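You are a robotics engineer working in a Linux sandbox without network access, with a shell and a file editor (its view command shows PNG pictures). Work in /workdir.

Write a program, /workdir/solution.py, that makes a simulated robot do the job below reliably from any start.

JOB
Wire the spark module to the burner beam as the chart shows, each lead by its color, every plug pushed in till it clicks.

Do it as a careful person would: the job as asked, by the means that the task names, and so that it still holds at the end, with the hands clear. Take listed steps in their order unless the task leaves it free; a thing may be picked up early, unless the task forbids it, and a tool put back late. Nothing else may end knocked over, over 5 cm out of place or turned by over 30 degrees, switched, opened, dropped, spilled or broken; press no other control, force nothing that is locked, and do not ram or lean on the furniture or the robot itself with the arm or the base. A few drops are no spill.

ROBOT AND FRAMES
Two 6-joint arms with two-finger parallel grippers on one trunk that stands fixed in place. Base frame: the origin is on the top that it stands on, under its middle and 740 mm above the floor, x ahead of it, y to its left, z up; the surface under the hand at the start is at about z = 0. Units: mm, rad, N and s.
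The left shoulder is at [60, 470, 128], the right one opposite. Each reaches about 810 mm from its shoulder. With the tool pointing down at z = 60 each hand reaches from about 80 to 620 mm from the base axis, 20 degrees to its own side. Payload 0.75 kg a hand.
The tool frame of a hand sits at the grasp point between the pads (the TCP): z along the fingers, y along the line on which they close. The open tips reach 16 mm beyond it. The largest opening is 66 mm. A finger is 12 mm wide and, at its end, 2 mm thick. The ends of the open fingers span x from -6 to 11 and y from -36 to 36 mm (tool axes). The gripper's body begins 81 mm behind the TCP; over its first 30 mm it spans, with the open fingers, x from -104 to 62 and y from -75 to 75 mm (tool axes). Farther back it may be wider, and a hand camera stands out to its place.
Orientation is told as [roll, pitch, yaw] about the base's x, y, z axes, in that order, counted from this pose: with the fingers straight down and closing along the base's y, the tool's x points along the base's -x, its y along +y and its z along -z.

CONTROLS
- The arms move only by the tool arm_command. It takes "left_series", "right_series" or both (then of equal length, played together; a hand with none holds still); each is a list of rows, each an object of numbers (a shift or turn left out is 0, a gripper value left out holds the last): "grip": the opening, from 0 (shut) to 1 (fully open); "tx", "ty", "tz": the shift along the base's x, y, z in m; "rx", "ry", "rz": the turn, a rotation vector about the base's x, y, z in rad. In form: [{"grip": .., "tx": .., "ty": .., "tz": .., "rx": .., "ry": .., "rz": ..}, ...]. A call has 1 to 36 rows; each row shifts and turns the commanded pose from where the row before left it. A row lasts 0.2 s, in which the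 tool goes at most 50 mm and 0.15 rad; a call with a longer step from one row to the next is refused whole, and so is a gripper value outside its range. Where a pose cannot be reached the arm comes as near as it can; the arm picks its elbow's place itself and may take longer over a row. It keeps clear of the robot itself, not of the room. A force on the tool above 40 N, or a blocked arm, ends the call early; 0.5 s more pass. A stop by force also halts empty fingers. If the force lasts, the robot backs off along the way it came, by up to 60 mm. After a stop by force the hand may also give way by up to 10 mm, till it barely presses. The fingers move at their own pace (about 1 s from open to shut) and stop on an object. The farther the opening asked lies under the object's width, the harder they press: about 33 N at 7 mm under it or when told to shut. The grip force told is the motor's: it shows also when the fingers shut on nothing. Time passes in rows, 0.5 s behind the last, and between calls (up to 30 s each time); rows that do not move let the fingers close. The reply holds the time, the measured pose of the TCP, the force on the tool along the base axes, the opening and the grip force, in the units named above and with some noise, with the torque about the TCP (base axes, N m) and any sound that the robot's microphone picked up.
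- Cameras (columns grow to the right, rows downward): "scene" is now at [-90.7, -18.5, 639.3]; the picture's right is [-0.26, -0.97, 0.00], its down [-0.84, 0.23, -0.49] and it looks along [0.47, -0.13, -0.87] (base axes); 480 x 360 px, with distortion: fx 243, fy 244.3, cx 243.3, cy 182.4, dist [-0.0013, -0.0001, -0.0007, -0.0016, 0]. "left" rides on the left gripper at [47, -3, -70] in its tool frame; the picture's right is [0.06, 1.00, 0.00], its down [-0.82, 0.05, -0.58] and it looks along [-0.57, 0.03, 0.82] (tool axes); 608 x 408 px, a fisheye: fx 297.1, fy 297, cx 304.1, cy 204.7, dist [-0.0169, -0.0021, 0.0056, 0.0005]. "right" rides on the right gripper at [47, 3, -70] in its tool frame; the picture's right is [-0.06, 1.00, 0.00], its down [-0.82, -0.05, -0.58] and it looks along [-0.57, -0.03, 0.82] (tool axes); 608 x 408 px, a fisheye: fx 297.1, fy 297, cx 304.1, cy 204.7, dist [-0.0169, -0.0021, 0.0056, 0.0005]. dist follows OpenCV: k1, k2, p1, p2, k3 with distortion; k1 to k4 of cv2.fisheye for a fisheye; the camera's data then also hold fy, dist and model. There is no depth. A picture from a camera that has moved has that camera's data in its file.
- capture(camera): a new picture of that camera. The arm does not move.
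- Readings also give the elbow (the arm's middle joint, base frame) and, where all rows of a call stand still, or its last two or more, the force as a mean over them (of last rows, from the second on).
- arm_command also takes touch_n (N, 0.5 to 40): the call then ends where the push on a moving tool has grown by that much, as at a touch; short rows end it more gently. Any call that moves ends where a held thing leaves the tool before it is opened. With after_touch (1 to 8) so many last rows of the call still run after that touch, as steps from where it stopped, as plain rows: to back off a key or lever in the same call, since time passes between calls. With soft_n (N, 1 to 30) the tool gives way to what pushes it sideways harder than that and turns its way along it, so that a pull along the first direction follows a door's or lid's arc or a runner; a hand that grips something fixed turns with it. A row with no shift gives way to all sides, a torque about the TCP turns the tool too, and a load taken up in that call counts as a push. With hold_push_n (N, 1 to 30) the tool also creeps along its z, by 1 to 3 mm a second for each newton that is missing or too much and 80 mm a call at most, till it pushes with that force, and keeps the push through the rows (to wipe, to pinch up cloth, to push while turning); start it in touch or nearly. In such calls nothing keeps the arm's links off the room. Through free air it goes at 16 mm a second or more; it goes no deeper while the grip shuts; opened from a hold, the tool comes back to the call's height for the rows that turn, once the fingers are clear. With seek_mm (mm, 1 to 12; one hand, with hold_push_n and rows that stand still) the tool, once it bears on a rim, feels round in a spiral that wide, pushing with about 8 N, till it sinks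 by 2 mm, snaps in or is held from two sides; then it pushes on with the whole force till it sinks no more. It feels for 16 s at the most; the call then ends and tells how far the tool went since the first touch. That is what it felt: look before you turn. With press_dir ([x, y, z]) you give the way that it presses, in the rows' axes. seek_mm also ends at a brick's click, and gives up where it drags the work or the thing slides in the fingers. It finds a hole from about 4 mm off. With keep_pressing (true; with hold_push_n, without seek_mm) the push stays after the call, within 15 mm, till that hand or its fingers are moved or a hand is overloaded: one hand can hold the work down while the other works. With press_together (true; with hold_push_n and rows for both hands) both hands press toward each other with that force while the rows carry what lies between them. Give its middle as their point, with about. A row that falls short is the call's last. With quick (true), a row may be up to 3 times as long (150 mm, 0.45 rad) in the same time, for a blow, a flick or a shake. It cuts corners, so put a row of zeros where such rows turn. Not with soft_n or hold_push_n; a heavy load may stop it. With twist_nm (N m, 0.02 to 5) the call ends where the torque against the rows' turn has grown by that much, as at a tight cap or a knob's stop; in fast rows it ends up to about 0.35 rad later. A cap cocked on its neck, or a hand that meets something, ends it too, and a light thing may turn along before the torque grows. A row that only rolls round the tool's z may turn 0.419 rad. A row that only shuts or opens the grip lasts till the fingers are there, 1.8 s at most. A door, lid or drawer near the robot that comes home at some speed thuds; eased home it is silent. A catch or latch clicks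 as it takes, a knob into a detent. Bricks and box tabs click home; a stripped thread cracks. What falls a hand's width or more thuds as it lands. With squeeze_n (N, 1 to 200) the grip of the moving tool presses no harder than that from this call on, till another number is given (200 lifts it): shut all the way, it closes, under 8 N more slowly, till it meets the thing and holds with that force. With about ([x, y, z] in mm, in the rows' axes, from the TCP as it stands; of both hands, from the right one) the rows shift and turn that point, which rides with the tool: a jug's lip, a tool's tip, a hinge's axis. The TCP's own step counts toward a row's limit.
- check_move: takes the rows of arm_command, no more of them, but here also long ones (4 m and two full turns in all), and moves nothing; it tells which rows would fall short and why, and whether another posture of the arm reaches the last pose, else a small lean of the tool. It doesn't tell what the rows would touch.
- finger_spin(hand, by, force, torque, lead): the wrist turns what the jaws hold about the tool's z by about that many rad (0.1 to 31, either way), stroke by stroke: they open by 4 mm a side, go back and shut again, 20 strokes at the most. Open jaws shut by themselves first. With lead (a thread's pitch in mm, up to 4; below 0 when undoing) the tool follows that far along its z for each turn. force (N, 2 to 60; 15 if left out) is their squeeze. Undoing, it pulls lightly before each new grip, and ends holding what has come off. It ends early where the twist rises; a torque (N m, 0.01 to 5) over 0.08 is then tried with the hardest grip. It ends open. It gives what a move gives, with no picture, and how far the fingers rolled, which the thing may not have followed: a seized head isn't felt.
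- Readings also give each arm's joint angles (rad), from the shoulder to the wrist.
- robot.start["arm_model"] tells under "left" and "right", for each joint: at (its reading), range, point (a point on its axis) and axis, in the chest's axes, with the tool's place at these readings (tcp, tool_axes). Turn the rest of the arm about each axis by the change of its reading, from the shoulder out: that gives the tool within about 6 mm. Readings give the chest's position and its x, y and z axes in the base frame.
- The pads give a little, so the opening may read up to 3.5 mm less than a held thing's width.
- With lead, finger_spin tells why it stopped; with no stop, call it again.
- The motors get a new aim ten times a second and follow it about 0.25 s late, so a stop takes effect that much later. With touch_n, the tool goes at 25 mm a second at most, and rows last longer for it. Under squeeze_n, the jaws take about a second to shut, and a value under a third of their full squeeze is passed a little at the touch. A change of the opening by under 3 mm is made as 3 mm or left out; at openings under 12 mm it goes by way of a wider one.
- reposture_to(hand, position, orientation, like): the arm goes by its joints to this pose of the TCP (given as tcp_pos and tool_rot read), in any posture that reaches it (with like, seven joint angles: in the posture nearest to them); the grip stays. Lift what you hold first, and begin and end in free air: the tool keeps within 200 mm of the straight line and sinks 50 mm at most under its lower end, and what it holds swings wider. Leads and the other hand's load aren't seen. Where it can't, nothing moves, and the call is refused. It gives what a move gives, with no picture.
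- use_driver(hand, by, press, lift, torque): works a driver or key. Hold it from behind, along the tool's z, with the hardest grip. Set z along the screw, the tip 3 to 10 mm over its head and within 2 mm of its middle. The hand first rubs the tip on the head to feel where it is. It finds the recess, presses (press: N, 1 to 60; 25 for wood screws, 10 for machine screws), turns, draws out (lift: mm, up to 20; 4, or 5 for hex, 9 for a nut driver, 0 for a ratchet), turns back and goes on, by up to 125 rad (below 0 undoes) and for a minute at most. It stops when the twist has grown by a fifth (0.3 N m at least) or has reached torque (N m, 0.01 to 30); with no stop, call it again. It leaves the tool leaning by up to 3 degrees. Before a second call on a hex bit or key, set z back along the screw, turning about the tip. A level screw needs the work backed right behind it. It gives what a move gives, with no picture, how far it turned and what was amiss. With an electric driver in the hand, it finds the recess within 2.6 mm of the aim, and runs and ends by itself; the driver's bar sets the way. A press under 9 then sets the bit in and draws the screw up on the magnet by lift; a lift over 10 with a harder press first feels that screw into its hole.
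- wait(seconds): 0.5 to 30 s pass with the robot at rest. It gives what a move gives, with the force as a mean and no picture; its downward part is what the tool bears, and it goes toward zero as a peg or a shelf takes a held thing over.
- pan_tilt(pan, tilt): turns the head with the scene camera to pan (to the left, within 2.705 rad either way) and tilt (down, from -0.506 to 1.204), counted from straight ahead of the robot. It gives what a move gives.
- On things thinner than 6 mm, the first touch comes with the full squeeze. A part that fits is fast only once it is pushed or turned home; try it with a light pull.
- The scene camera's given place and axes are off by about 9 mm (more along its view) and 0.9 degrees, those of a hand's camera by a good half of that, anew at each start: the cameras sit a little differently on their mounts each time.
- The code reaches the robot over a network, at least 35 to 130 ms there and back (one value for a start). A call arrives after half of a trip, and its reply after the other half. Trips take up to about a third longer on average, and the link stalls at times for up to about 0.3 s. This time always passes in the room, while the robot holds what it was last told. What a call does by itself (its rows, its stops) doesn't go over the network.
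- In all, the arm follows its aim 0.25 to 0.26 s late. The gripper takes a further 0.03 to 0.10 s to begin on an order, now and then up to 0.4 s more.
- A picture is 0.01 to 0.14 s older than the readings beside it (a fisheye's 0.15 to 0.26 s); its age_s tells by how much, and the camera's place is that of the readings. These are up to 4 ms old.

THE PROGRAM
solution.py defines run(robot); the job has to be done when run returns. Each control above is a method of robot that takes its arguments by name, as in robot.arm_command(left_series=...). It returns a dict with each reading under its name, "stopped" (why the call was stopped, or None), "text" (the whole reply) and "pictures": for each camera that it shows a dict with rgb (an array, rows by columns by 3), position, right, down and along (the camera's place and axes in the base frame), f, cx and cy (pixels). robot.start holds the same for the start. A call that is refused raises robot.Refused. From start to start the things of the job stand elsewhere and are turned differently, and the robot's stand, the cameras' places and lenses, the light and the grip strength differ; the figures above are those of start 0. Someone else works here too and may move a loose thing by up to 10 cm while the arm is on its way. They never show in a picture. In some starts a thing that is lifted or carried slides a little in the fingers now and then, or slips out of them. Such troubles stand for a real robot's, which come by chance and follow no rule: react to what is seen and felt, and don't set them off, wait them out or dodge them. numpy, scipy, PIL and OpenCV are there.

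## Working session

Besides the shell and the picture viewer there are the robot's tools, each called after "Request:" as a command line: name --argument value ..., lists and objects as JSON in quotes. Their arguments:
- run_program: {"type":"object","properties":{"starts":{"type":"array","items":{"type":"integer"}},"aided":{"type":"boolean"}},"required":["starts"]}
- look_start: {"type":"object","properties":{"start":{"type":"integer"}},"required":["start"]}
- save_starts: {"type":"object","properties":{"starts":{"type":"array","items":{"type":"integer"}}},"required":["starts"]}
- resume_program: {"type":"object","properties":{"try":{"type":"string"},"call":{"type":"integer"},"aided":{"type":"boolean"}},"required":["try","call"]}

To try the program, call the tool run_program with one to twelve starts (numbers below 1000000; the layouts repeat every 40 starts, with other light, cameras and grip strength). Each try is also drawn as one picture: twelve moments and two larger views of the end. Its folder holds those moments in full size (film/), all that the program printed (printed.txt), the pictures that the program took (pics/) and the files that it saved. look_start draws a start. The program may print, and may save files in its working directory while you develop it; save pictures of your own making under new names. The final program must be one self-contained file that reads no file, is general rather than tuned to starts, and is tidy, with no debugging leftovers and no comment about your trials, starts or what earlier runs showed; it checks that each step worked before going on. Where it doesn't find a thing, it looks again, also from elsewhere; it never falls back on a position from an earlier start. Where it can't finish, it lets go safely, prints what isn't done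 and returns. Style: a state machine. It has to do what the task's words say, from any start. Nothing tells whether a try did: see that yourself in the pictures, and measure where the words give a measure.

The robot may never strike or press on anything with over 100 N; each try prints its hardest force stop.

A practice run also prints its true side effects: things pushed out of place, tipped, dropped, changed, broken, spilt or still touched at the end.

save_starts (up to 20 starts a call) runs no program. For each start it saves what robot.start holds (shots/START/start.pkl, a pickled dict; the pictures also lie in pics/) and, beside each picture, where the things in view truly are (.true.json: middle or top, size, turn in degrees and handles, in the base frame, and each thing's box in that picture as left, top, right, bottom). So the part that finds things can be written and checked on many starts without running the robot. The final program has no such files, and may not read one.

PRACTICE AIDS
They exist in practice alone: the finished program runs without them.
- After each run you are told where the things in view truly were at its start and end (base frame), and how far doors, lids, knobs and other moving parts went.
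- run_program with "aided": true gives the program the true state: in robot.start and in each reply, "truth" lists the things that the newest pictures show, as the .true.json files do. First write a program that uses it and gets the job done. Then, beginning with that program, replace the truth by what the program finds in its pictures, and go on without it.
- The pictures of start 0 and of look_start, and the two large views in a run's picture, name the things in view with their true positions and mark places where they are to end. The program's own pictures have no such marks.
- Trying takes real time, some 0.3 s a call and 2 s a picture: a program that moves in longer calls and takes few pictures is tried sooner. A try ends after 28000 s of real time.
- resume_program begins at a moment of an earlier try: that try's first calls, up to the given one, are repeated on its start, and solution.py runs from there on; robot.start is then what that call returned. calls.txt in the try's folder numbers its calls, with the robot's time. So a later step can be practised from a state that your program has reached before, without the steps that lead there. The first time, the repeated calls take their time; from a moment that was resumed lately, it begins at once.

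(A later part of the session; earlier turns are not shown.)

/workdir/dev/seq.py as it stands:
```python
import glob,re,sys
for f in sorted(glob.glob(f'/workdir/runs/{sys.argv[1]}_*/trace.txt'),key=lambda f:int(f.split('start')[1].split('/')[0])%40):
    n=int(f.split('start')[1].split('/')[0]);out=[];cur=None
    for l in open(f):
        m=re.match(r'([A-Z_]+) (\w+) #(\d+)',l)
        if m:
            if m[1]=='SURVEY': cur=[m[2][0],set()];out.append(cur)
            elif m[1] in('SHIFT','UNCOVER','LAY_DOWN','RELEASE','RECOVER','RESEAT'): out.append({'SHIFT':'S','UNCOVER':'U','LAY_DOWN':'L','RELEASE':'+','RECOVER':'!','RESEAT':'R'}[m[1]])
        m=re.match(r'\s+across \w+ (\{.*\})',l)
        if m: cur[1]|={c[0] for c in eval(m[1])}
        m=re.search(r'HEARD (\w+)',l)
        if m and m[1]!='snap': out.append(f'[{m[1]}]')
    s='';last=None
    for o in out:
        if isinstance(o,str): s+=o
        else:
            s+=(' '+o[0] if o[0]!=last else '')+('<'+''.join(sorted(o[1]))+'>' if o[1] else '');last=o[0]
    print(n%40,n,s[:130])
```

Request:
run_program --starts '[5013,5045,5044,4164,5026,5078,5050,4081,650573,5020]' --aided true

```text
start 5013: the program ran to its end; ended at 909 s after 490 calls; force stops 0; side effects: none; picture: runs/040_start5013/film.png
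truly, at the start (base frame, mm): red lead middle [311.0, 64.0, 3.0]; red plug middle [439.0, 90.0, 7.0], turned -112.0 degrees; red plug middle [408.0, 16.0, 7.0], turned -112.0 degrees; yellow lead middle [185.0, -192.0, 3.0]; yellow plug middle [304.0, -161.0, 7.0], turned -94.0 degrees; yellow plug middle [298.0, -241.0, 7.0], turned -95.0 degrees; blue lead middle [212.0, 141.0, 4.0]; blue plug middle [318.0, 204.0, 7.0], turned -79.0 degrees; blue plug middle [335.0, 124.0, 7.0], turned -79.0 degrees; white lead middle [315.0, -131.0, 3.0]; white plug middle [432.0, -91.0, 7.0], turned -90.0 degrees; white plug middle [432.0, -171.0, 7.0], turned -90.0 degrees; green lead middle [295.0, 161.0, 3.0]; green plug middle [365.0, 262.0, 7.0], turned -52.0 degrees; green plug middle [413.0, 198.0, 7.0], turned -52.0 degrees
truly, at the end (base frame, mm): red lead middle [390.0, 183.0, 15.0]; red plug middle [509.0, 295.0, 32.0], turned -90.0 degrees; red plug middle [477.0, 84.0, 32.0], turned -90.0 degrees; yellow lead middle [380.0, 180.0, 16.0]; yellow plug middle [509.0, 215.0, 32.0], turned -90.0 degrees; yellow plug middle [477.0, 118.0, 32.0], turned -89.0 degrees; blue lead middle [382.0, -69.0, 15.0]; blue plug middle [477.0, 16.0, 32.0], turned -90.0 degrees; blue plug middle [509.0, -135.0, 32.0], turned -90.0 degrees; white lead middle [396.0, -83.0, 19.0]; white plug middle [477.0, 50.0, 32.0], turned -90.0 degrees; white plug middle [509.0, -205.0, 32.0], turned -90.0 degrees; green lead middle [379.0, -37.0, 16.0]; green plug middle [477.0, -18.0, 32.0], turned -90.0 degrees; green plug middle [509.0, -70.0, 32.0], turned -90.0 degrees
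UNCOVER: there is no hold on the white cable
All leads are plugged in as the chart shows.
calls 490 pics 154 sim 909.2 real 1619 red:2 PUSH:11 white:4 blue:4 SHIFT:3 UNCOVER:3 green:3 GND:1 RESEAT:1 yellow:5 LAY_DOWN:1 RECOVER:1

start 5045: the program ran to its end; ended at 723 s after 426 calls; force stops 0; side effects: none; picture: runs/040_start5045/film.png
truly, at the start (base frame, mm): red lead middle [261.0, 4.0, 3.0]; red plug middle [370.0, 61.0, 7.0], turned -81.0 degrees; red plug middle [383.0, -18.0, 7.0], turned -81.0 degrees; yellow lead middle [223.0, -244.0, 3.0]; yellow plug middle [345.0, -227.0, 7.0], turned -101.0 degrees; yellow plug middle [330.0, -306.0, 7.0], turned -101.0 degrees; blue lead middle [205.0, 54.0, 4.0]; blue plug middle [322.0, 95.0, 7.0], turned -92.0 degrees; blue plug middle [322.0, 13.0, 6.0], turned -88.0 degrees; white lead middle [297.0, -136.0, 3.0]; white plug middle [418.0, -110.0, 7.0], turned -97.0 degrees; white plug middle [408.0, -190.0, 7.0], turned -97.0 degrees; green lead middle [244.0, 319.0, 3.0]; green plug middle [366.0, 335.0, 7.0], turned -101.0 degrees; green plug middle [350.0, 256.0, 7.0], turned -101.0 degrees
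truly, at the end (base frame, mm): red lead middle [451.0, 82.0, 33.0]; red plug middle [509.0, 244.0, 32.0], turned -88.0 degrees; red plug middle [477.0, 34.0, 32.0], turned -89.0 degrees; yellow lead middle [380.0, 131.0, 17.0]; yellow plug middle [509.0, 165.0, 32.0], turned -90.0 degrees; yellow plug middle [477.0, 68.0, 32.0], turned -90.0 degrees; blue lead middle [382.0, -117.0, 14.0]; blue plug middle [477.0, -33.0, 32.0], turned -92.0 degrees; white lead middle [397.0, -133.0, 14.0]; white plug middle [477.0, 0.0, 32.0], turned -90.0 degrees; white plug middle [509.0, -255.0, 32.0], turned -90.0 degrees; green lead middle [408.0, -70.0, 25.0]; green plug middle [477.0, -68.0, 32.0], turned 90.0 degrees; green plug middle [509.0, -120.0, 32.0], turned 90.0 degrees
All leads are plugged in as the chart shows.
calls 426 pics 141 sim 722.9 real 1393 red:2 PUSH:10 white:2 blue:2 yellow:3 SHIFT:2 green:5 LAY_DOWN:2

start 5044: the program ran to its end; ended at 882 s after 485 calls; force stops 0; side effects: none; picture: runs/040_start5044/film.png
truly, at the start (base frame, mm): red lead middle [286.0, -51.0, 3.0]; red plug middle [396.0, 8.0, 7.0], turned -81.0 degrees; red plug middle [407.0, -71.0, 7.0], turned -82.0 degrees; yellow lead middle [235.0, -261.0, 4.0]; yellow plug middle [358.0, -273.0, 7.0], turned -115.0 degrees; yellow plug middle [325.0, -347.0, 6.0], turned -115.0 degrees; blue lead middle [201.0, 0.0, 4.0]; blue plug middle [328.0, 32.0, 7.0], turned -94.0 degrees; blue plug middle [305.0, -58.0, 7.0], turned -94.0 degrees; white lead middle [251.0, -241.0, 4.0]; white plug middle [326.0, -142.0, 7.0], turned -55.0 degrees; white plug middle [368.0, -208.0, 6.0], turned -55.0 degrees; green lead middle [253.0, 160.0, 3.0]; green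 plug middle [325.0, 261.0, 7.0], turned -54.0 degrees; green plug middle [372.0, 195.0, 7.0], turned -54.0 degrees
truly, at the end (base frame, mm): red lead middle [388.0, 99.0, 15.0]; red plug middle [509.0, 195.0, 32.0], turned -90.0 degrees; red plug middle [477.0, -16.0, 32.0], turned -90.0 degrees; yellow lead middle [380.0, 80.0, 16.0]; yellow plug middle [509.0, 115.0, 32.0], turned -90.0 degrees; yellow plug middle [477.0, 18.0, 32.0], turned -90.0 degrees; blue lead middle [434.0, -110.0, 28.0]; blue plug middle [477.0, -84.0, 32.0], turned -91.0 degrees; blue plug middle [509.0, -235.0, 32.0], turned -90.0 degrees; white lead middle [415.0, -186.0, 24.0]; white plug middle [509.0, -305.0, 32.0], turned -90.0 degrees; white plug middle [477.0, -50.0, 32.0], turned -90.0 degrees; green lead middle [379.0, -139.0, 22.0]; green plug middle [477.0, -118.0, 32.0], turned -90.0 degrees; green plug middle [509.0, -170.0, 32.0], turned -90.0 degrees
PUSH: the red plug does not click
All leads are plugged in as the chart shows.
calls 485 pics 155 sim 882.4 real 1661 red:4 white:5 blue:2 PUSH:11 RECOVER:1 yellow:4 SHIFT:3 UNCOVER:2 green:3

start 4164: the program ran to its end; ended at 816 s after 432 calls; force stops 0; side effects: none; picture: runs/040_start4164/film.png
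truly, at the start (base frame, mm): red lead middle [286.0, -51.0, 3.0]; red plug middle [396.0, 8.0, 7.0], turned -81.0 degrees; red plug middle [407.0, -71.0, 7.0], turned -82.0 degrees; yellow lead middle [235.0, -261.0, 4.0]; yellow plug middle [358.0, -273.0, 7.0], turned -115.0 degrees; yellow plug middle [325.0, -347.0, 6.0], turned -115.0 degrees; blue lead middle [201.0, 0.0, 4.0]; blue plug middle [328.0, 32.0, 7.0], turned -94.0 degrees; blue plug middle [305.0, -58.0, 7.0], turned -94.0 degrees; white lead middle [251.0, -241.0, 4.0]; white plug middle [326.0, -142.0, 7.0], turned -55.0 degrees; white plug middle [368.0, -208.0, 6.0], turned -55.0 degrees; green lead middle [253.0, 160.0, 3.0]; green plug middle [325.0, 261.0, 7.0], turned -54.0 degrees; green plug middle [372.0, 195.0, 7.0], turned -54.0 degrees
truly, at the end (base frame, mm): red lead middle [388.0, 97.0, 15.0]; red plug middle [509.0, 195.0, 32.0], turned -90.0 degrees; red plug middle [477.0, -16.0, 32.0], turned -90.0 degrees; yellow lead middle [379.0, 80.0, 16.0]; yellow plug middle [509.0, 115.0, 32.0], turned -90.0 degrees; yellow plug middle [477.0, 18.0, 32.0], turned -90.0 degrees; blue lead middle [383.0, -173.0, 13.0]; white lead middle [396.0, -182.0, 18.0]; white plug middle [477.0, -50.0, 32.0], turned -90.0 degrees; white plug middle [509.0, -305.0, 32.0], turned -90.0 degrees; green lead middle [381.0, -166.0, 17.0]; green plug middle [477.0, -118.0, 32.0], turned -90.0 degrees
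All leads are plugged in as the chart shows.
calls 432 pics 138 sim 816.4 real 1498 red:4 white:4 blue:2 PUSH:10 SHIFT:4 yellow:3 green:3

start 5026: the program ran to its end; ended at 760 s after 410 calls; force stops 0; side effects: none; picture: runs/040_start5026/film.png
truly, at the start (base frame, mm): red lead middle [313.0, -66.0, 5.0]; red plug middle [437.0, -69.0, 7.0], turned -115.0 degrees; red plug middle [403.0, -141.0, 7.0], turned -115.0 degrees; yellow lead middle [291.0, -309.0, 3.0]; yellow plug middle [397.0, -246.0, 7.0], turned -78.0 degrees; yellow plug middle [413.0, -324.0, 7.0], turned -78.0 degrees; blue lead middle [291.0, 74.0, 3.0]; blue plug middle [415.0, 71.0, 7.0], turned -110.0 degrees; blue plug middle [387.0, -4.0, 7.0], turned -110.0 degrees; white lead middle [219.0, -165.0, 3.0]; white plug middle [330.0, -112.0, 7.0], turned -84.0 degrees; white plug middle [339.0, -192.0, 7.0], turned -84.0 degrees; green lead middle [349.0, 237.0, 3.0]; green plug middle [473.0, 231.0, 7.0], turned -111.0 degrees; green plug middle [444.0, 157.0, 7.0], turned -111.0 degrees
truly, at the end (base frame, mm): red lead middle [388.0, 39.0, 16.0]; red plug middle [509.0, 145.0, 32.0], turned -90.0 degrees; red plug middle [477.0, -66.0, 32.0], turned -90.0 degrees; yellow lead middle [380.0, 31.0, 16.0]; yellow plug middle [509.0, 65.0, 32.0], turned -90.0 degrees; yellow plug middle [477.0, -32.0, 32.0], turned -90.0 degrees; blue lead middle [382.0, -218.0, 15.0]; blue plug middle [477.0, -134.0, 32.0], turned -90.0 degrees; blue plug middle [509.0, -285.0, 32.0], turned -90.0 degrees; white lead middle [396.0, -233.0, 15.0]; white plug middle [477.0, -100.0, 32.0], turned -90.0 degrees; white plug middle [509.0, -355.0, 32.0], turned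 -90.0 degrees; green lead middle [380.0, -212.0, 17.0]; green plug middle [477.0, -168.0, 32.0], turned -90.0 degrees; green plug middle [509.0, -220.0, 32.0], turned -90.0 degrees
All leads are plugged in as the chart shows.
calls 410 pics 134 sim 760.0 real 1352 red:2 PUSH:10 white:2 blue:3 SHIFT:3 yellow:3 green:3

start 5078: the program ran to its end; ended at 732 s after 414 calls; force stops 0; side effects: none; picture: runs/040_start5078/film.png
truly, at the start (base frame, mm): red lead middle [278.0, 3.0, 3.0]; red plug middle [401.0, 13.0, 7.0], turned -104.0 degrees; red plug middle [381.0, -65.0, 7.0], turned -104.0 degrees; yellow lead middle [344.0, -402.0, 3.0]; yellow plug middle [419.0, -305.0, 7.0], turned -57.0 degrees; yellow plug middle [463.0, -371.0, 7.0], turned -57.0 degrees; blue lead middle [355.0, 166.0, 3.0]; blue plug middle [472.0, 127.0, 7.0], turned -127.0 degrees; blue plug middle [424.0, 64.0, 7.0], turned -127.0 degrees; white lead middle [240.0, -208.0, 3.0]; white plug middle [326.0, -120.0, 7.0], turned -63.0 degrees; white plug middle [362.0, -191.0, 7.0], turned -63.0 degrees; green lead middle [334.0, 305.0, 3.0]; green plug middle [456.0, 319.0, 7.0], turned -102.0 degrees; green plug middle [439.0, 241.0, 7.0], turned -102.0 degrees
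truly, at the end (base frame, mm): red lead middle [388.0, 97.0, 16.0]; red plug middle [509.0, 195.0, 32.0], turned -90.0 degrees; red plug middle [477.0, -16.0, 32.0], turned -90.0 degrees; yellow lead middle [379.0, 81.0, 16.0]; yellow plug middle [509.0, 115.0, 32.0], turned -90.0 degrees; yellow plug middle [477.0, 18.0, 32.0], turned -90.0 degrees; blue lead middle [382.0, -169.0, 15.0]; blue plug middle [477.0, -84.0, 32.0], turned -90.0 degrees; blue plug middle [509.0, -235.0, 32.0], turned -90.0 degrees; white lead middle [396.0, -183.0, 16.0]; white plug middle [477.0, -50.0, 32.0], turned -90.0 degrees; white plug middle [508.0, -305.0, 32.0], turned -90.0 degrees; green lead middle [380.0, -163.0, 17.0]; green plug middle [477.0, -118.0, 32.0], turned -90.0 degrees; green plug middle [509.0, -170.0, 32.0], turned -90.0 degrees
All leads are plugged in as the chart shows.
calls 414 pics 135 sim 732.1 real 1321 red:2 PUSH:10 white:2 blue:3 SHIFT:3 yellow:3 green:3

start 5050: the program ran to its end; ended at 866 s after 475 calls; force stops 0; side effects: none; picture: runs/040_start5050/film.png
truly, at the start (base frame, mm): red lead middle [272.0, -98.0, 3.0]; red plug middle [363.0, -14.0, 7.0], turned -66.0 degrees; red plug middle [395.0, -87.0, 7.0], turned -66.0 degrees; yellow lead middle [204.0, -272.0, 3.0]; yellow plug middle [298.0, -193.0, 7.0], turned -69.0 degrees; yellow plug middle [327.0, -267.0, 7.0], turned -69.0 degrees; blue lead middle [255.0, 115.0, 3.0]; blue plug middle [378.0, 126.0, 7.0], turned -104.0 degrees; blue plug middle [358.0, 48.0, 7.0], turned -104.0 degrees; white lead middle [322.0, -226.0, 6.0]; white plug middle [411.0, -141.0, 7.0], turned -67.0 degrees; white plug middle [443.0, -215.0, 7.0], turned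 -67.0 degrees; green lead middle [332.0, 185.0, 3.0]; green plug middle [422.0, 247.0, 7.0], turned -60.0 degrees; green plug middle [462.0, 178.0, 7.0], turned -60.0 degrees
truly, at the end (base frame, mm): red lead middle [388.0, 96.0, 15.0]; red plug middle [509.0, 195.0, 32.0], turned -90.0 degrees; red plug middle [477.0, -16.0, 32.0], turned -90.0 degrees; yellow lead middle [380.0, 83.0, 17.0]; yellow plug middle [509.0, 115.0, 32.0], turned -90.0 degrees; yellow plug middle [477.0, 18.0, 32.0], turned -90.0 degrees; blue lead middle [382.0, -161.0, 15.0]; blue plug middle [477.0, -84.0, 32.0], turned -90.0 degrees; blue plug middle [509.0, -235.0, 32.0], turned -90.0 degrees; white lead middle [396.0, -183.0, 14.0]; white plug middle [477.0, -50.0, 32.0], turned -90.0 degrees; white plug middle [509.0, -305.0, 32.0], turned -90.0 degrees; green lead middle [380.0, -130.0, 17.0]; green plug middle [477.0, -118.0, 32.0], turned -90.0 degrees; green plug middle [509.0, -170.0, 32.0], turned -90.0 degrees
All leads are plugged in as the chart shows.
calls 475 pics 157 sim 865.7 real 1572 white:2 PUSH:11 red:3 SHIFT:4 blue:3 green:3 yellow:4 LAY_DOWN:1

start 4081: the program ran to its end; ended at 858 s after 518 calls; force stops 0; side effects: none; picture: runs/040_start4081/film.png
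truly, at the start (base frame, mm): red lead middle [211.0, -62.0, 3.0]; red plug middle [333.0, -47.0, 7.0], turned -102.0 degrees; red plug middle [317.0, -125.0, 7.0], turned -102.0 degrees; yellow lead middle [261.0, -300.0, 4.0]; yellow plug middle [373.0, -247.0, 6.0], turned -84.0 degrees; yellow plug middle [382.0, -327.0, 6.0], turned -84.0 degrees; blue lead middle [227.0, 54.0, 4.0]; blue plug middle [343.0, 73.0, 6.0], turned -98.0 degrees; blue plug middle [343.0, 26.0, 7.0], turned -87.0 degrees; white lead middle [247.0, -253.0, 3.0]; white plug middle [359.0, -201.0, 7.0], turned -84.0 degrees; white plug middle [368.0, -281.0, 7.0], turned -84.0 degrees; green lead middle [297.0, 70.0, 3.0]; green plug middle [405.0, 127.0, 7.0], turned -84.0 degrees; green plug middle [421.0, 48.0, 7.0], turned -81.0 degrees
truly, at the end (base frame, mm): red lead middle [338.0, 47.0, 13.0]; red plug middle [459.0, 145.0, 32.0], turned -90.0 degrees; red plug middle [427.0, -66.0, 32.0], turned -90.0 degrees; yellow lead middle [344.0, -12.0, 16.0]; yellow plug middle [459.0, 65.0, 32.0], turned -90.0 degrees; yellow plug middle [427.0, -32.0, 32.0], turned -90.0 degrees; blue lead middle [394.0, -148.0, 41.0]; blue plug middle [427.0, -134.0, 32.0], turned -90.0 degrees; blue plug middle [458.0, -285.0, 32.0], turned -92.0 degrees; white lead middle [346.0, -233.0, 16.0]; white plug middle [427.0, -100.0, 32.0], turned -90.0 degrees; white plug middle [459.0, -355.0, 32.0], turned -90.0 degrees; green lead middle [389.0, -138.0, 25.0]; green plug middle [427.0, -168.0, 32.0], turned -90.0 degrees; green plug middle [459.0, -220.0, 32.0], turned -90.0 degrees
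PUSH: the white plug does not click
PUSH: the white plug does not click
All leads are plugged in as the chart shows.
calls 518 pics 168 sim 858.1 real 1726 white:6 red:2 PUSH:13 blue:4 SHIFT:2 UNCOVER:2 green:3 yellow:2 RECOVER:2 C:1 RESEAT:1

start 650573: the program ran to its end; ended at 887 s after 501 calls; force stops 0; side effects: none; picture: runs/040_start650573/film.png
truly, at the start (base frame, mm): red lead middle [311.0, 64.0, 3.0]; red plug middle [439.0, 90.0, 7.0], turned -112.0 degrees; red plug middle [408.0, 16.0, 7.0], turned -112.0 degrees; yellow lead middle [185.0, -192.0, 3.0]; yellow plug middle [304.0, -161.0, 7.0], turned -94.0 degrees; yellow plug middle [298.0, -241.0, 7.0], turned -95.0 degrees; blue lead middle [212.0, 141.0, 4.0]; blue plug middle [318.0, 204.0, 7.0], turned -79.0 degrees; blue plug middle [335.0, 124.0, 7.0], turned -79.0 degrees; white lead middle [315.0, -131.0, 3.0]; white plug middle [432.0, -91.0, 7.0], turned -90.0 degrees; white plug middle [432.0, -171.0, 7.0], turned -90.0 degrees; green lead middle [295.0, 161.0, 3.0]; green plug middle [365.0, 262.0, 7.0], turned -52.0 degrees; green plug middle [413.0, 198.0, 7.0], turned -52.0 degrees
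truly, at the end (base frame, mm): red lead middle [390.0, 183.0, 15.0]; red plug middle [509.0, 295.0, 32.0], turned -90.0 degrees; red plug middle [477.0, 84.0, 32.0], turned -90.0 degrees; yellow lead middle [380.0, 180.0, 16.0]; yellow plug middle [509.0, 215.0, 32.0], turned -90.0 degrees; yellow plug middle [477.0, 118.0, 32.0], turned -90.0 degrees; blue lead middle [382.0, -68.0, 15.0]; blue plug middle [477.0, 16.0, 32.0], turned -90.0 degrees; blue plug middle [509.0, -135.0, 32.0], turned -90.0 degrees; white lead middle [395.0, -83.0, 21.0]; white plug middle [477.0, 50.0, 32.0], turned -90.0 degrees; white plug middle [509.0, -205.0, 32.0], turned -90.0 degrees; green lead middle [379.0, -54.0, 16.0]; green plug middle [477.0, -18.0, 32.0], turned -90.0 degrees; green plug middle [509.0, -70.0, 32.0], turned -90.0 degrees
All leads are plugged in as the chart shows.
calls 501 pics 165 sim 887.5 real 1695 red:2 PUSH:11 white:4 blue:4 SHIFT:4 UNCOVER:1 green:3 yellow:4 LAY_DOWN:1

start 5020: the program ran to its end; ended at 856 s after 472 calls; force stops 0; side effects: none; picture: runs/040_start5020/film.png
truly, at the start (base frame, mm): red lead middle [316.0, -66.0, 3.0]; red plug middle [434.0, -29.0, 7.0], turned -91.0 degrees; red plug middle [432.0, -109.0, 7.0], turned -92.0 degrees; yellow lead middle [284.0, -254.0, 3.0]; yellow plug middle [406.0, -268.0, 7.0], turned -115.0 degrees; yellow plug middle [372.0, -340.0, 7.0], turned -115.0 degrees; blue lead middle [192.0, -57.0, 4.0]; blue plug middle [288.0, 28.0, 7.0], turned -64.0 degrees; blue plug middle [309.0, -49.0, 7.0], turned -66.0 degrees; white lead middle [211.0, -137.0, 4.0]; white plug middle [331.0, -126.0, 6.0], turned -102.0 degrees; white plug middle [319.0,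 -202.0, 7.0], turned -103.0 degrees; green lead middle [333.0, 272.0, 3.0]; green plug middle [456.0, 281.0, 7.0], turned -105.0 degrees; green plug middle [436.0, 203.0, 7.0], turned -105.0 degrees
truly, at the end (base frame, mm): red lead middle [388.0, 96.0, 15.0]; red plug middle [509.0, 195.0, 32.0], turned -90.0 degrees; red plug middle [477.0, -16.0, 32.0], turned -90.0 degrees; yellow lead middle [383.0, 75.0, 33.0]; yellow plug middle [477.0, 18.0, 32.0], turned 90.0 degrees; yellow plug middle [509.0, 115.0, 32.0], turned -90.0 degrees; blue lead middle [382.0, -168.0, 14.0]; blue plug middle [477.0, -84.0, 32.0], turned -90.0 degrees; blue plug middle [509.0, -235.0, 32.0], turned -90.0 degrees; white lead middle [396.0, -183.0, 18.0]; white plug middle [477.0, -50.0, 32.0], turned -90.0 degrees; white plug middle [509.0, -305.0, 32.0], turned -90.0 degrees; green lead middle [380.0, -162.0, 17.0]; green plug middle [477.0, -118.0, 32.0], turned -90.0 degrees
All leads are plugged in as the chart shows.
calls 472 pics 152 sim 855.9 real 1519 red:4 white:5 blue:3 SHIFT:4 PUSH:10 UNCOVER:2 yellow:3 green:3
```

```bash
cd /workdir; ls; ls dev src; wc -l src/* dev/solution_029.py; cat dev/build.sh
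```

```text
dev
pics
runs
shots
solution.py
src
start0
v
dev:
a1.py
a2.py
a3.py
a4.py
a5.py
a6.py
arm.py
arm2.py
ba.pkl
ba.py
ba2.pkl
ba2.py
ba3.py
base.py
brief.sh
build.sh
c1.py
c2.py
c3.py
cam.py
debug.py
dg.py
e1.py
e2.py
e3.py
e4.py
e5.py
e6.py
e7.py
e8.py
ed.py
ends.py
f1.py
f2.py
f3.py
f4.py
f5.py
fin.py
fing.py
g1.py
gb.pkl
gb.py
gb2.py
gc.pkl
gc2.py
gcc_.py
gd.py
ge.py
gf.py
gg.py
gh.pkl
gh.py
glyph.py
h1.py
h2.py
h3.py
h4.py
h5.py
h6.py
h7.py
ih.py
ih2.py
kin.py
last.py
lib.py
lib023.py
loc.pkl
m1.py
m2.py
m3.py
m4.py
m5.py
mont.py
obs.pkl
off.py
ortho.pkl
pf.pkl
pf.py
pu.py
r1.py
replay.py
res2.py
resume.py
rt.py
see.py
seq.py
show.py
solution_016.py
solution_027.py
solution_029.py
src_016
src_022
src_023
src_025
src_029
t1.py
t2.py
t3.py
t4.py
t5.py
t5b.py
t6.py
t7.py
t8.py
t9.py
top.py
uv.py
ver.py
w1.py
weak.py
x1.py
x2.py
x3.py

src:
p0_head.py
p1_geometry.py
p2_marks.py
p3_leads.py
p4_arm.py
p5_job.py
    63 src/p0_head.py
   213 src/p1_geometry.py
   292 src/p2_marks.py
   370 src/p3_leads.py
   246 src/p4_arm.py
   780 src/p5_job.py
  1930 dev/solution_029.py
  3894 total
#!/bin/bash
# build.sh [extra dev files]: the library goes to dev/lib.py, the program to solution.py
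cd /workdir; cat src/p?_*.py > dev/lib.py
if [ $# -gt 0 ]; then if [ "$1" = final ]; then cp dev/lib.py solution.py; else cat dev/lib.py "$@" > solution.py; fi; fi
```

```bash
cd /workdir/dev; python seq.py 040 2>&1 | cut -c1-600 | head -60
```

```text
1 4081  w<y> r++ b<r>SU++ g<r>S++ y++ w!+U+R![pop]+
4 4164  r<b> w<y> b++ r<b>S++ y<w>S++ w<b>S++ gS++
4 5044  r<b> w<y> b++ r+!+ y<w>S+U+ wS+U+ gS++
5 5045  r++ w++ b++ yS++ gSL+L+
10 5050  w++ r<w>S++ b<r>S++ g<r>S++ ySL++
13 5013  r++ w<y> bS+U+ g<r>S+R++ ySUL++ wU!++
13 650573  r++ w<y> bS+U+ g<r>S++ ySL++ w<g>S++
20 5020  r<b> w<b> b<w>S++ r<b>S++ wUU++ yS++ gS++
26 5026  r++ w++ b<r>S++ y<bw>S++ gS++
38 5078  r++ w++ b<r>S++ yS++ gS++
```

```bash
cd /workdir; cat src/p3_leads.py
```

```text
# ---------------------------------------------------------------- leads and plugs

def lying(place, yaw):
    return frame([place[0], place[1], BARREL_RADIUS], turn(UP * yaw))


def yaw_of(pose):
    return np.arctan2(pose[1, 0], pose[0, 0])


def front_of_beam(points, margin=0.0):
    """Which points lie on the robot's side of the module and the beam."""
    x, y = points[..., 0], np.abs(points[..., 1])
    limit = np.where(y < MODULE_HALF_WIDTH + margin, 0, np.where(y < BEAM_HALF_WIDTH + 25, MODULE_DEPTH, 150))
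    return x < limit - margin


def ring_patches(view, colour):
    """The pixels where a ring round a beam socket could be mistaken for a plug of this colour."""
    patches = np.zeros(view.grey.shape, np.uint8)
    angles = np.arange(0, 6.2, 0.3)[:, None]
    circle = (RING_RADIUS + 2) * (np.cos(angles) * LEFT + np.sin(angles) * UP)
    for socket in SOCKETS:
        alike = colour == 'white' or (colour, socket.label) == ('yellow', 'GND')
        if alike and socket.part == 'beam' and (socket.place - view.eye) @ view.pose[:3, 2] > 20:
            cv2.fillPoly(patches, [np.int32(np.round(view.project(socket.place + circle)))], 1)
    return patches > 0


class Colours:
    """For each lead's colour, how strongly each pixel of a view shows it."""

    def __init__(self, view):
        self.ground = view.on_level(np.stack(np.indices(view.grey.shape)[::-1], -1), 0.0)
        self.table = ((view.open > 0) & front_of_beam(self.ground)
                      & (np.abs(self.ground[..., :2] - [-200, 0]) < [350, 650]).all(-1))
        rgb = cv2.GaussianBlur(view.rgb, (0, 0), 0.6)
        bare = self.table & (rgb.min(2) > 0.58 * rgb.max(2)) & (view.grey > 45)
        cast = np.median(rgb[bare], 0) if bare.sum() > 500 else np.full(3, 110, np.float32)
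        level = cast.mean()
        hue, saturation, value = np.moveaxis(cv2.cvtColor(rgb * level / cast, cv2.COLOR_RGB2HSV), 2, 0)
        chroma, pale = saturation * value, (1 - saturation) * value
        small = np.where(bare, pale, level)[::4, ::4].astype(np.uint8)
        around = cv2.resize(cv2.medianBlur(small, 25), hue.shape[::-1]).astype(np.float32)
        self.field = {'white': pale / (0.6 * around + 1)}
        wider_than_plug = np.ones((int(3 * BARREL_RADIUS * view.focal[0] / max(view.eye[2], 80)),) * 2)
        backdrop = cv2.morphologyEx(cv2.blur(pale, (5, 5)), cv2.MORPH_OPEN, wider_than_plug)
        glaring = (rgb.max(2) > 248) & (pale > 1.07 * backdrop)
        self.mask = {'white': (pale > np.where(glaring, 1.0, 1.22) * around) & (saturation < 0.25)}
        for colour, middle in HUES.items():
            off = np.abs((hue - middle + 180) % 360 - 180)
            self.field[colour] = chroma / level * np.clip((1.6 - off / (14 if middle < 90 else 30)) / 0.6, 0, 1)
            half = 0.4 * cv2.dilate(self.field[colour], np.ones((5, 5)))
            self.mask[colour] = (self.field[colour] > np.maximum(half, 0.25)) & (saturation > 0.33)
        self.vague = {colour: ring_patches(view, colour) for colour in COLOURS}
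        for colour in COLOURS:
            self.mask[colour] &= ~self.vague[colour]
        self.in_shade = dict(self.mask, white=(pale > 0.65 * around) & (saturation < 0.25))

    def clutter(self):
        """All leads in a close view, with the shaded parts of the white one, which show only as ridges."""
        pale, disk = self.field['white'], cv2.getStructuringElement(cv2.MORPH_ELLIPSE, (17, 17))
        ridges = pale > 1.15 * cv2.morphologyEx(pale, cv2.MORPH_OPEN, disk)
        white = ndimage.binary_propagation(without_specks(self.mask['white']), mask=ridges & self.in_shade['white'])
        return np.any([white, *self.mask.values()], 0) & self.table

    def foreign(self, colour):
        return np.any([mask for other, mask in self.mask.items() if other != colour], 0) & ~self.mask[colour]


def plug_outline(pose, eye, sided=None):
    """Points on a plug's silhouette, the outline's direction there, and points inside behind them."""
    local = carry(inv(pose), eye)
    near = unit(local * [0, 1, 1])
    side = np.cross(AHEAD, near)
    sided = local[0] if sided is None else sided
    graze = np.arccos(min(BARREL_RADIUS / (local @ near), 1))
    rows = []
    for end, shares in ((1, np.linspace(-0.75, 0.75, 11)), (-1, np.array([-0.88, -0.75, -0.62, 0.62, 0.75, 0.88]))):
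        angles = np.pi - shares * (np.pi - graze) if end * sided > BARREL_HALF else shares * graze
        rows += [(end * BARREL_HALF, BARREL_RADIUS, angle, 0) for angle in angles]
    for angle in (-graze, graze):
        rows += [(along, BARREL_RADIUS, angle, 1) for along in np.linspace(-11.5, 11.5, 8)]
    for angle in (-np.pi / 2, np.pi / 2):
        rows += [(along, radius, angle, 1) for along, radius in ((-21, 3.1), (-28, 2), (-32, 2), (-36, 2))]
    along, radius, angle, lengthwise = np.array(rows).T[:, :, None]
    spoke = np.cos(angle) * near + np.sin(angle) * side
    directions = np.where(lengthwise, AHEAD, np.cross(AHEAD, spoke))
    cores = np.where(lengthwise, along, 0.5 * along) * AHEAD
    return carry(pose, along * AHEAD + radius * spoke), directions @ pose[:3, :3].T, carry(pose, cores)


# The parts of a plug's outline, and the doubts about its expected x, y, z, yaw and tilt.
FRONT, BARREL, TAIL = slice(0, 11), slice(0, 33), slice(33, 41)
LYING_DOUBT = (4, 4, 2.5, 0.15, 0.08)
HELD_DOUBT = (1.5, 0.5, 0.4, 0.01, 0.018)
TILTED_DOUBT = (1.5, 0.5, 0.4, 0.02, 0.06)
SEATED_DOUBT = (6, 0.6, 0.4, 0.02, 0.02)


def plug_contour(view, pose):
    """The silhouette's pixel places, its outward normals, and which points no finger hides."""
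    points, directions, cores = plug_outline(pose, view.eye)
    pixels, normals = outward(view, points, directions)
    normals *= np.sign(((pixels - view.project(cores)) * normals).sum(1))[:, None]
    in_tool = carry(view.mount @ inv(view.pose), points)
    if np.linalg.norm(in_tool[0]) > 40:
        return pixels, normals, view.sees(pixels)
    sight = np.linspace(in_tool, 0.5 * (in_tool + view.mount[:3, 3]), 25)
    return pixels, normals, ~in_finger(sight, view.opening, 0.8).any(0)


def best_shift(view, colour, poses, reach):
    """Of the poses, each shifted by up to reach along and across, the one whose outline fits best."""
    field, vague = view.colours.field[colour], view.colours.vague[colour]
    shifts = np.mgrid[-reach[0]:reach[0] + 0.1:1.5, -reach[1]:reach[1] + 0.1:1.5, 0:1].reshape(3, -1).T
    options = []
    for pose in poses:
        pixels, normals, _ = plug_contour(view, pose)
        pixels = pixels + (view.project(carry(pose, shifts)) - view.project(pose[:3, 3]))[:, None]
        gap = max(1.5, 1.3 / view.grain(pose[:3, 3])) * normals
        falls = np.clip(sample(field, pixels - gap) - sample(field, pixels + gap), -0.2, 0.7)
        scores = np.where(hits(vague, pixels), 0.15, falls).mean(1)
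        options.append((scores.max(), pose @ frame(shifts[scores.argmax()])))
    return max(options, key=lambda option: option[0])[1]


def fit_plug(view, colour, expected, start, spread):
    """Fit a plug's pose to the edges of its colour; spread holds the doubts about the expected pose.

    Returns the pose and, for each outline point, whether it is in view and whether an edge bears it out.
    """
    def posed(state):
        return expected @ frame(state[:3], turn(UP * state[3]) @ turn(LEFT * state[4]))

    step = inv(expected) @ start
    inset = -0.12 if colour == 'white' else -0.35
    state = np.r_[step[:3, 3], yaw_of(step), -step[2, 0], 0]
    grain = view.grain(start[:3, 3])
    foreign, vague = view.colours.foreign(colour), view.colours.vague[colour]
    for reach in (2.0, 1.2, 0.8):
        sided = carry(inv(posed(state)), view.eye)[0]
        pixels, normals, shown = plug_contour(view, posed(state))
        edges, falls = find_edges(view.colours.field[colour], pixels, normals, max(1.5, round(reach / grain)))
        shown &= ~(hits(foreign, pixels - max(1.5, 0.8 / grain) * normals) | hits(vague, pixels) | hits(vague, edges))
        weights = shown * np.clip(falls / 0.15 - 0.3, 0, 1) / 0.3
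        weights[TAIL] *= min(0.3 * grain, 1)

        def misses(state):
            outline = view.project(plug_outline(posed(state), view.eye, sided)[0])
            return ((outline - edges) * normals).sum(1) + inset + state[5]

        state = estimate(np.zeros(6), np.diag([*spread, 0.08]) ** 2, lambda s: misses(s) * weights, state, 3)[0]
    return posed(state), shown, shown & (np.abs(misses(state)) < max(0.9, 0.6 / grain)) & (falls > 0.07)


def agreement(view, colour, fit, least):
    """How well a fit's outline and inside agree with the picture, if at least so many points should show."""
    pose, shown, borne = fit
    middle = view.project(pose[:3, 3])
    inside = middle + (plug_contour(view, pose)[0][BARREL] - middle) * np.array([0.3, 0.7])[:, None, None]
    clear = ~hits(view.colours.foreign(colour) | view.colours.vague[colour], inside)
    masks = view.colours.in_shade if distance(pose, view.pose) < 160 else view.colours.mask
    filling = hits(masks[colour], inside)[clear].sum() / max(clear.sum(), 0.5 * clear.size)
    return borne[BARREL].sum() / max(shown[BARREL].sum(), least) * min(filling / 0.9, 1)


def find_plugs(view, colour):
    """The plugs of one colour that lie on the table in this view, as (quality, pose), the best first."""
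    colours = view.colours
    mask = cv2.morphologyEx((colours.mask[colour] & colours.table).astype(np.uint8), cv2.MORPH_CLOSE, np.ones((2, 2)))
    crossed = cv2.dilate(colours.foreign(colour).astype(np.uint8), np.ones((3, 3)))
    mask |= cv2.morphologyEx(mask, cv2.MORPH_CLOSE, np.ones((9, 9))) & crossed
    grain = view.grain(colours.ground)
    thickness = cv2.distanceTransform(mask, cv2.DIST_L2, 5) * grain * (grain < 1.9)
    for plug in view.seated:
        thickness[plug_patch(view, plug, 1.5)] = 0
    plugs = []
    for _ in range(10):
        pixel = np.unravel_index(thickness.argmax(), thickness.shape)
        if thickness[pixel] < 3.6:
            break
        place = view.on_level(pixel[::-1], BARREL_RADIUS)
        start = best_shift(view, colour, [lying(place, yaw) for yaw in np.radians(np.arange(0, 360, 10))], (12, 3))
        pose, _, borne = fit = fit_plug(view, colour, start, start, (4, 4, 2.5, 0.2, 0.08))
        quality = agreement(view, colour, fit, 26)
        thickness[np.linalg.norm(colours.ground - colours.ground[pixel], axis=-1) < 7] = 0
        if quality > 0.4 and borne[FRONT].mean() > 0.15:
            plugs.append((quality + 0.2 * borne[TAIL].mean(), pose))
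            cv2.fillConvexPoly(thickness, cv2.convexHull(np.int32(plug_contour(view, pose)[0][BARREL])), 0)
    plugs = best_first(plugs)
    return [plug for rank, plug in enumerate(plugs) if all(distance(plug[1], other) > 11 for _, other in plugs[:rank])]


def best_first(plugs):
    return sorted(plugs, key=lambda plug: -plug[0])


def pooled(old, new):
    """The plugs of two views together; of a plug that both show, the better sighting is kept."""
    kept = []
    for plug in new:
        twin = min(old, key=lambda other: distance(other[1], plug[1]), default=None)
        if twin and distance(twin[1], plug[1]) < 22:
            old = [other for other in old if other is not twin]
            plug = best_first([plug, twin])[0]
        kept.append(plug)
    return best_first(old + kept)


def refit_plug(view, colour, expected, spread, reach, rises=(0,)):
    """Find a plug again close to where it is expected; None if the picture does not bear it out."""
    fit = fit_plug(view, colour, expected, expected, spread)
    quality = agreement(view, colour, fit, 9)
    if quality < 0.85:
        for rise in rises:
            start = best_shift(view, colour, [expected @ frame(axes=turn(LEFT * rise))], reach)
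            other = fit_plug(view, colour, expected, start, spread)
            if agreement(view, colour, other, 9) > quality + 0.05:
                fit, quality = other, agreement(view, colour, other, 9)
    return fit[0] if quality > 0.5 else None


def refit_held(view, colour, expected):
    """Find a plug in the fingers again; it is taken to have slid or tilted only if its outline demands that."""
    plug, shown, borne = fit_plug(view, colour, expected, expected, HELD_DOUBT)
    if borne[BARREL].sum() > 0.92 * max(shown[BARREL].sum(), 12):
        return plug
    plug = refit_plug(view, colour, expected, TILTED_DOUBT, (9, 0), (0, -0.2, 0.2))
    if plug is None or abs(plug[:3, 0] @ expected[:3, 2]) > 0.11:
        return plug
    return fit_plug(view, colour, expected, plug, HELD_DOUBT)[0]


def plug_patch(view, pose, margin):
    """The pixels that a plug covers with its pin and the start of its cable, widened by margin mm."""
    def rim(along, radius):
        angles = np.linspace(0, 2 * np.pi, 16)
        return np.c_[np.full(16, along), (radius + margin) * np.cos(angles), (radius + margin) * np.sin(angles)]

    patch = np.zeros(view.grey.shape, np.uint8)
    for rims in ([rim(BARREL_HALF + margin, BARREL_RADIUS), rim(-BARREL_HALF - margin, BARREL_RADIUS),
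                  rim(BOOT_END - 15, CABLE_RADIUS)], [rim(BARREL_HALF, PIN_RADIUS), rim(PIN_TIP[0], PIN_RADIUS)]):
        hull = cv2.convexHull(np.int32(np.round(view.project(carry(pose, np.vstack(rims))))))
        cv2.fillConvexPoly(patch, hull, 1)
    return patch > 0


def share_of(view, mask, pose, lengthwise, sideways, heights):
    """The share of a box in the pose's frame, given by its ranges, whose picture lies in the mask."""
    points = np.stack(np.meshgrid(np.linspace(*lengthwise, 13), np.linspace(*sideways, 13), heights), -1)
    return hits(mask, view.project(carry(pose, points))).mean()


def trace_cable(view, colour, plug):
    """Frames along a plug's cable, 5 mm apart, each with x toward the plug; hidden parts are bridged."""
    boot = carry(plug, BOOT_END * AHEAD)
    place, yaw = view.on_level(view.project(boot), min(boot[2], plug[2, 3])), yaw_of(plug)
    bends, foreign = np.linspace(-0.4, 0.4, 17), view.colours.foreign(colour)
    course, seen, doubt = [], 0, 0.0
    while len(course) < MIDDLE_STEP + 13 and doubt < 7:
        place[2] = max(place[2] - 0.5, CABLE_RADIUS)
        probes = place - np.array([heading(yaw + bend) for bend in bends])[:, None] * np.arange(3, 16, 3)[:, None]
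        strength = np.minimum(sample(view.colours.field[colour], view.project(probes)), 2).mean(1)
        yaw += bends[(ndimage.gaussian_filter1d(strength, 1.5, mode='nearest') - 0.1 * np.abs(bends)).argmax()]
        place = place - 5 * heading(yaw)
        course.append(frame(place, turn(UP * yaw)))
        pixels = view.project(carry(course[-1], [0 * LEFT, 3 * LEFT, -3 * LEFT]))
        doubt += 0.3 if hits(foreign, pixels).any() else 1
        if view.sees(pixels)[0] and hits(view.colours.mask[colour], pixels)[0]:
            seen, doubt = len(course), 0.0
    return course[:seen]


def without_specks(mask):
    """A colour's mask without the small patches where two other colours blend into it."""
    labels = ndimage.label(ndimage.binary_opening(mask, np.ones((2, 2))), np.ones((3, 3)))[0]
    return (labels > 0) & (np.bincount(labels.ravel())[labels] > 50)


def lying_across(view, colour, plug, course):
    """The colours of the leads that lie on top of a plug or of the course of its cable."""
    places = np.array([carry(plug, BARREL_HALF * AHEAD), plug[:3, 3], carry(plug, BOOT_END * AHEAD)]
                      + [spot[:3, 3] for spot in course])
    pixels = view.project(np.linspace(places[:-1], places[1:], 10, endpoint=False))
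    hidden = view.sees(pixels) & ~hits(view.colours.mask[colour], pixels)
    return {other for other in COLOURS if (hidden & hits(without_specks(view.colours.mask[other]), pixels)).sum() > 3}


def over_pin(view, colour, plug, reach):
    """The colours of the other cables that cross a plug's front end, up to reach mm from its middle."""
    masks = {other: without_specks(mask & ~view.colours.mask[colour]) for other, mask in view.colours.mask.items()}
    return [other for other in masks if share_of(view, masks[other], plug, (8, reach), (-6, 6), [0, 6, 12]) > 0.04]


def between_pads(view, colour):
    """How much of the room between an open finger and a plug is taken by a cable of another hue."""
    tool, half = view.pose @ inv(view.mount), view.opening / 2
    others = view.colours.foreign(colour) & ~view.colours.mask['white'] & (view.open > 0)
    return max(share_of(view, others, tool, (-4, 12), (side * (half - 6), side * half), [10, 15]) for side in (1, -1))


def pinched_alone(view, colour):
    """Whether the cable between the fingertips shows this colour and no other; a white one shows no hue."""
    tool = view.pose @ inv(view.mount)
    shares = {hue: share_of(view, view.colours.mask[hue], tool, (8, 20), (-2.5, 2.5), [13]) for hue in HUES}
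    return shares.pop(colour, 1) > 0.1 and max(shares.values()) < 0.25


def cables_beside(view, colour, spot, widths, aside=0.0):
    """How much of other cables, or of this one's other half, lies within each width of a spot, summed up."""
    points = np.mgrid[-14:14.1:2, -26:26.1:1, 0:1].reshape(3, -1).T
    pixels, across = view.project(carry(spot, points)), points[:, 1]
    taken = hits(view.colours.foreign(colour), pixels) | (hits(view.colours.mask[colour], pixels) & (abs(across) > 7))
    return sum(taken[abs(across - aside) <= width].mean() for width in widths)


def refit_cable(view, colour, spot):
    """The frame on the cable that this view shows closest to the spot; None if there is none."""
    pixels = np.argwhere(view.colours.mask[colour] & (view.open > 0))[:, ::-1]
    points = carry(inv(spot), view.on_level(pixels, spot[2, 3]))[:, :2]
    points = points[(np.abs(points) < [13, 17]).all(1)]
    nearest = min(points, key=np.linalg.norm, default=(0, 0))
    along, across = points[np.abs(points[:, 1] - nearest[1]) < 5 + 0.4 * np.abs(points[:, 0] - nearest[0])].T
    if len(along) < 60 or np.ptp(along) < 6:
        return None
    slope, offset = np.polyfit(along, across, 1)
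    return spot @ frame(offset * LEFT, turn(UP * np.clip(slope, -0.4, 0.4)))


# ---------------------------------------------------------------- the chart

def label_score(box, label):
    """How well a label fits the white lettering in a box of the chart."""
    half_width, height = (28, 15.5) if len(label) > 1 else (14, 23)
    return max(cv2.matchTemplate(box, render(Drawing(label, share * height), (half_width, 13), 1.0, (1.2, 1.2)),
                                 cv2.TM_CCOEFF_NORMED).max() for share in (0.92, 1, 1.08))


def read_chart(view):
    """The two sockets for each colour as the chart shows them, or None if this view does not tell."""
    pixels = view.upright(CHART_MIDDLE, 260, 170, 1.0, CHART_LEAN)
    grey = sample(view.grey, pixels)
    down, across = np.abs(np.mgrid[-100:101, -42:43])
    pattern = np.float32((across > CHART_BOX[0]) | (np.abs(wrap(2 * np.pi * down / CHART_ROW_PITCH))
                                                    > 2 * np.pi * CHART_BOX[1] / CHART_ROW_PITCH))
    fits = cv2.matchTemplate(grey, pattern, cv2.TM_CCOEFF_NORMED)
    columns, ends = [], []
    for part, half in zip(('module', 'beam'), np.array_split(np.arange(fits.shape[1]), 2)):
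        top, left = np.unravel_index(fits[:, half].argmax(), fits[:, half].shape)
        boxes = [(half[left] + 42, top + 100 + round(row * CHART_ROW_PITCH)) for row in range(-2, 3)]
        sockets = [socket for socket in SOCKETS if socket.part == part]
        scores = np.array([[label_score(grey[y - 17:y + 18, x - 33:x + 34], socket.label) for socket in sockets]
                           for x, y in boxes])
        rows, picks = linear_sum_assignment(-scores)
        if scores[rows, picks].min() < 0.55:
            return None
        columns.append(np.array(boxes))
        ends.append([sockets[pick] for pick in picks])
    strengths = []
    for left, right in zip(*columns):
        line = np.linspace(left, right, 40)[7:-7, None] + [[0, below] for below in range(-2, 17)]
        strengths.append([np.median(np.ptp(sample(sample(view.colours.field[colour], pixels), line), axis=1))
                          for colour in HUES] + [0.2])
    rows, picks = linear_sum_assignment(strengths, maximize=True)
    if np.array(strengths)[rows, picks].min() < 0.2:
        return None
    return {COLOURS[pick]: pair for pick, pair in zip(picks, zip(*ends))}
```

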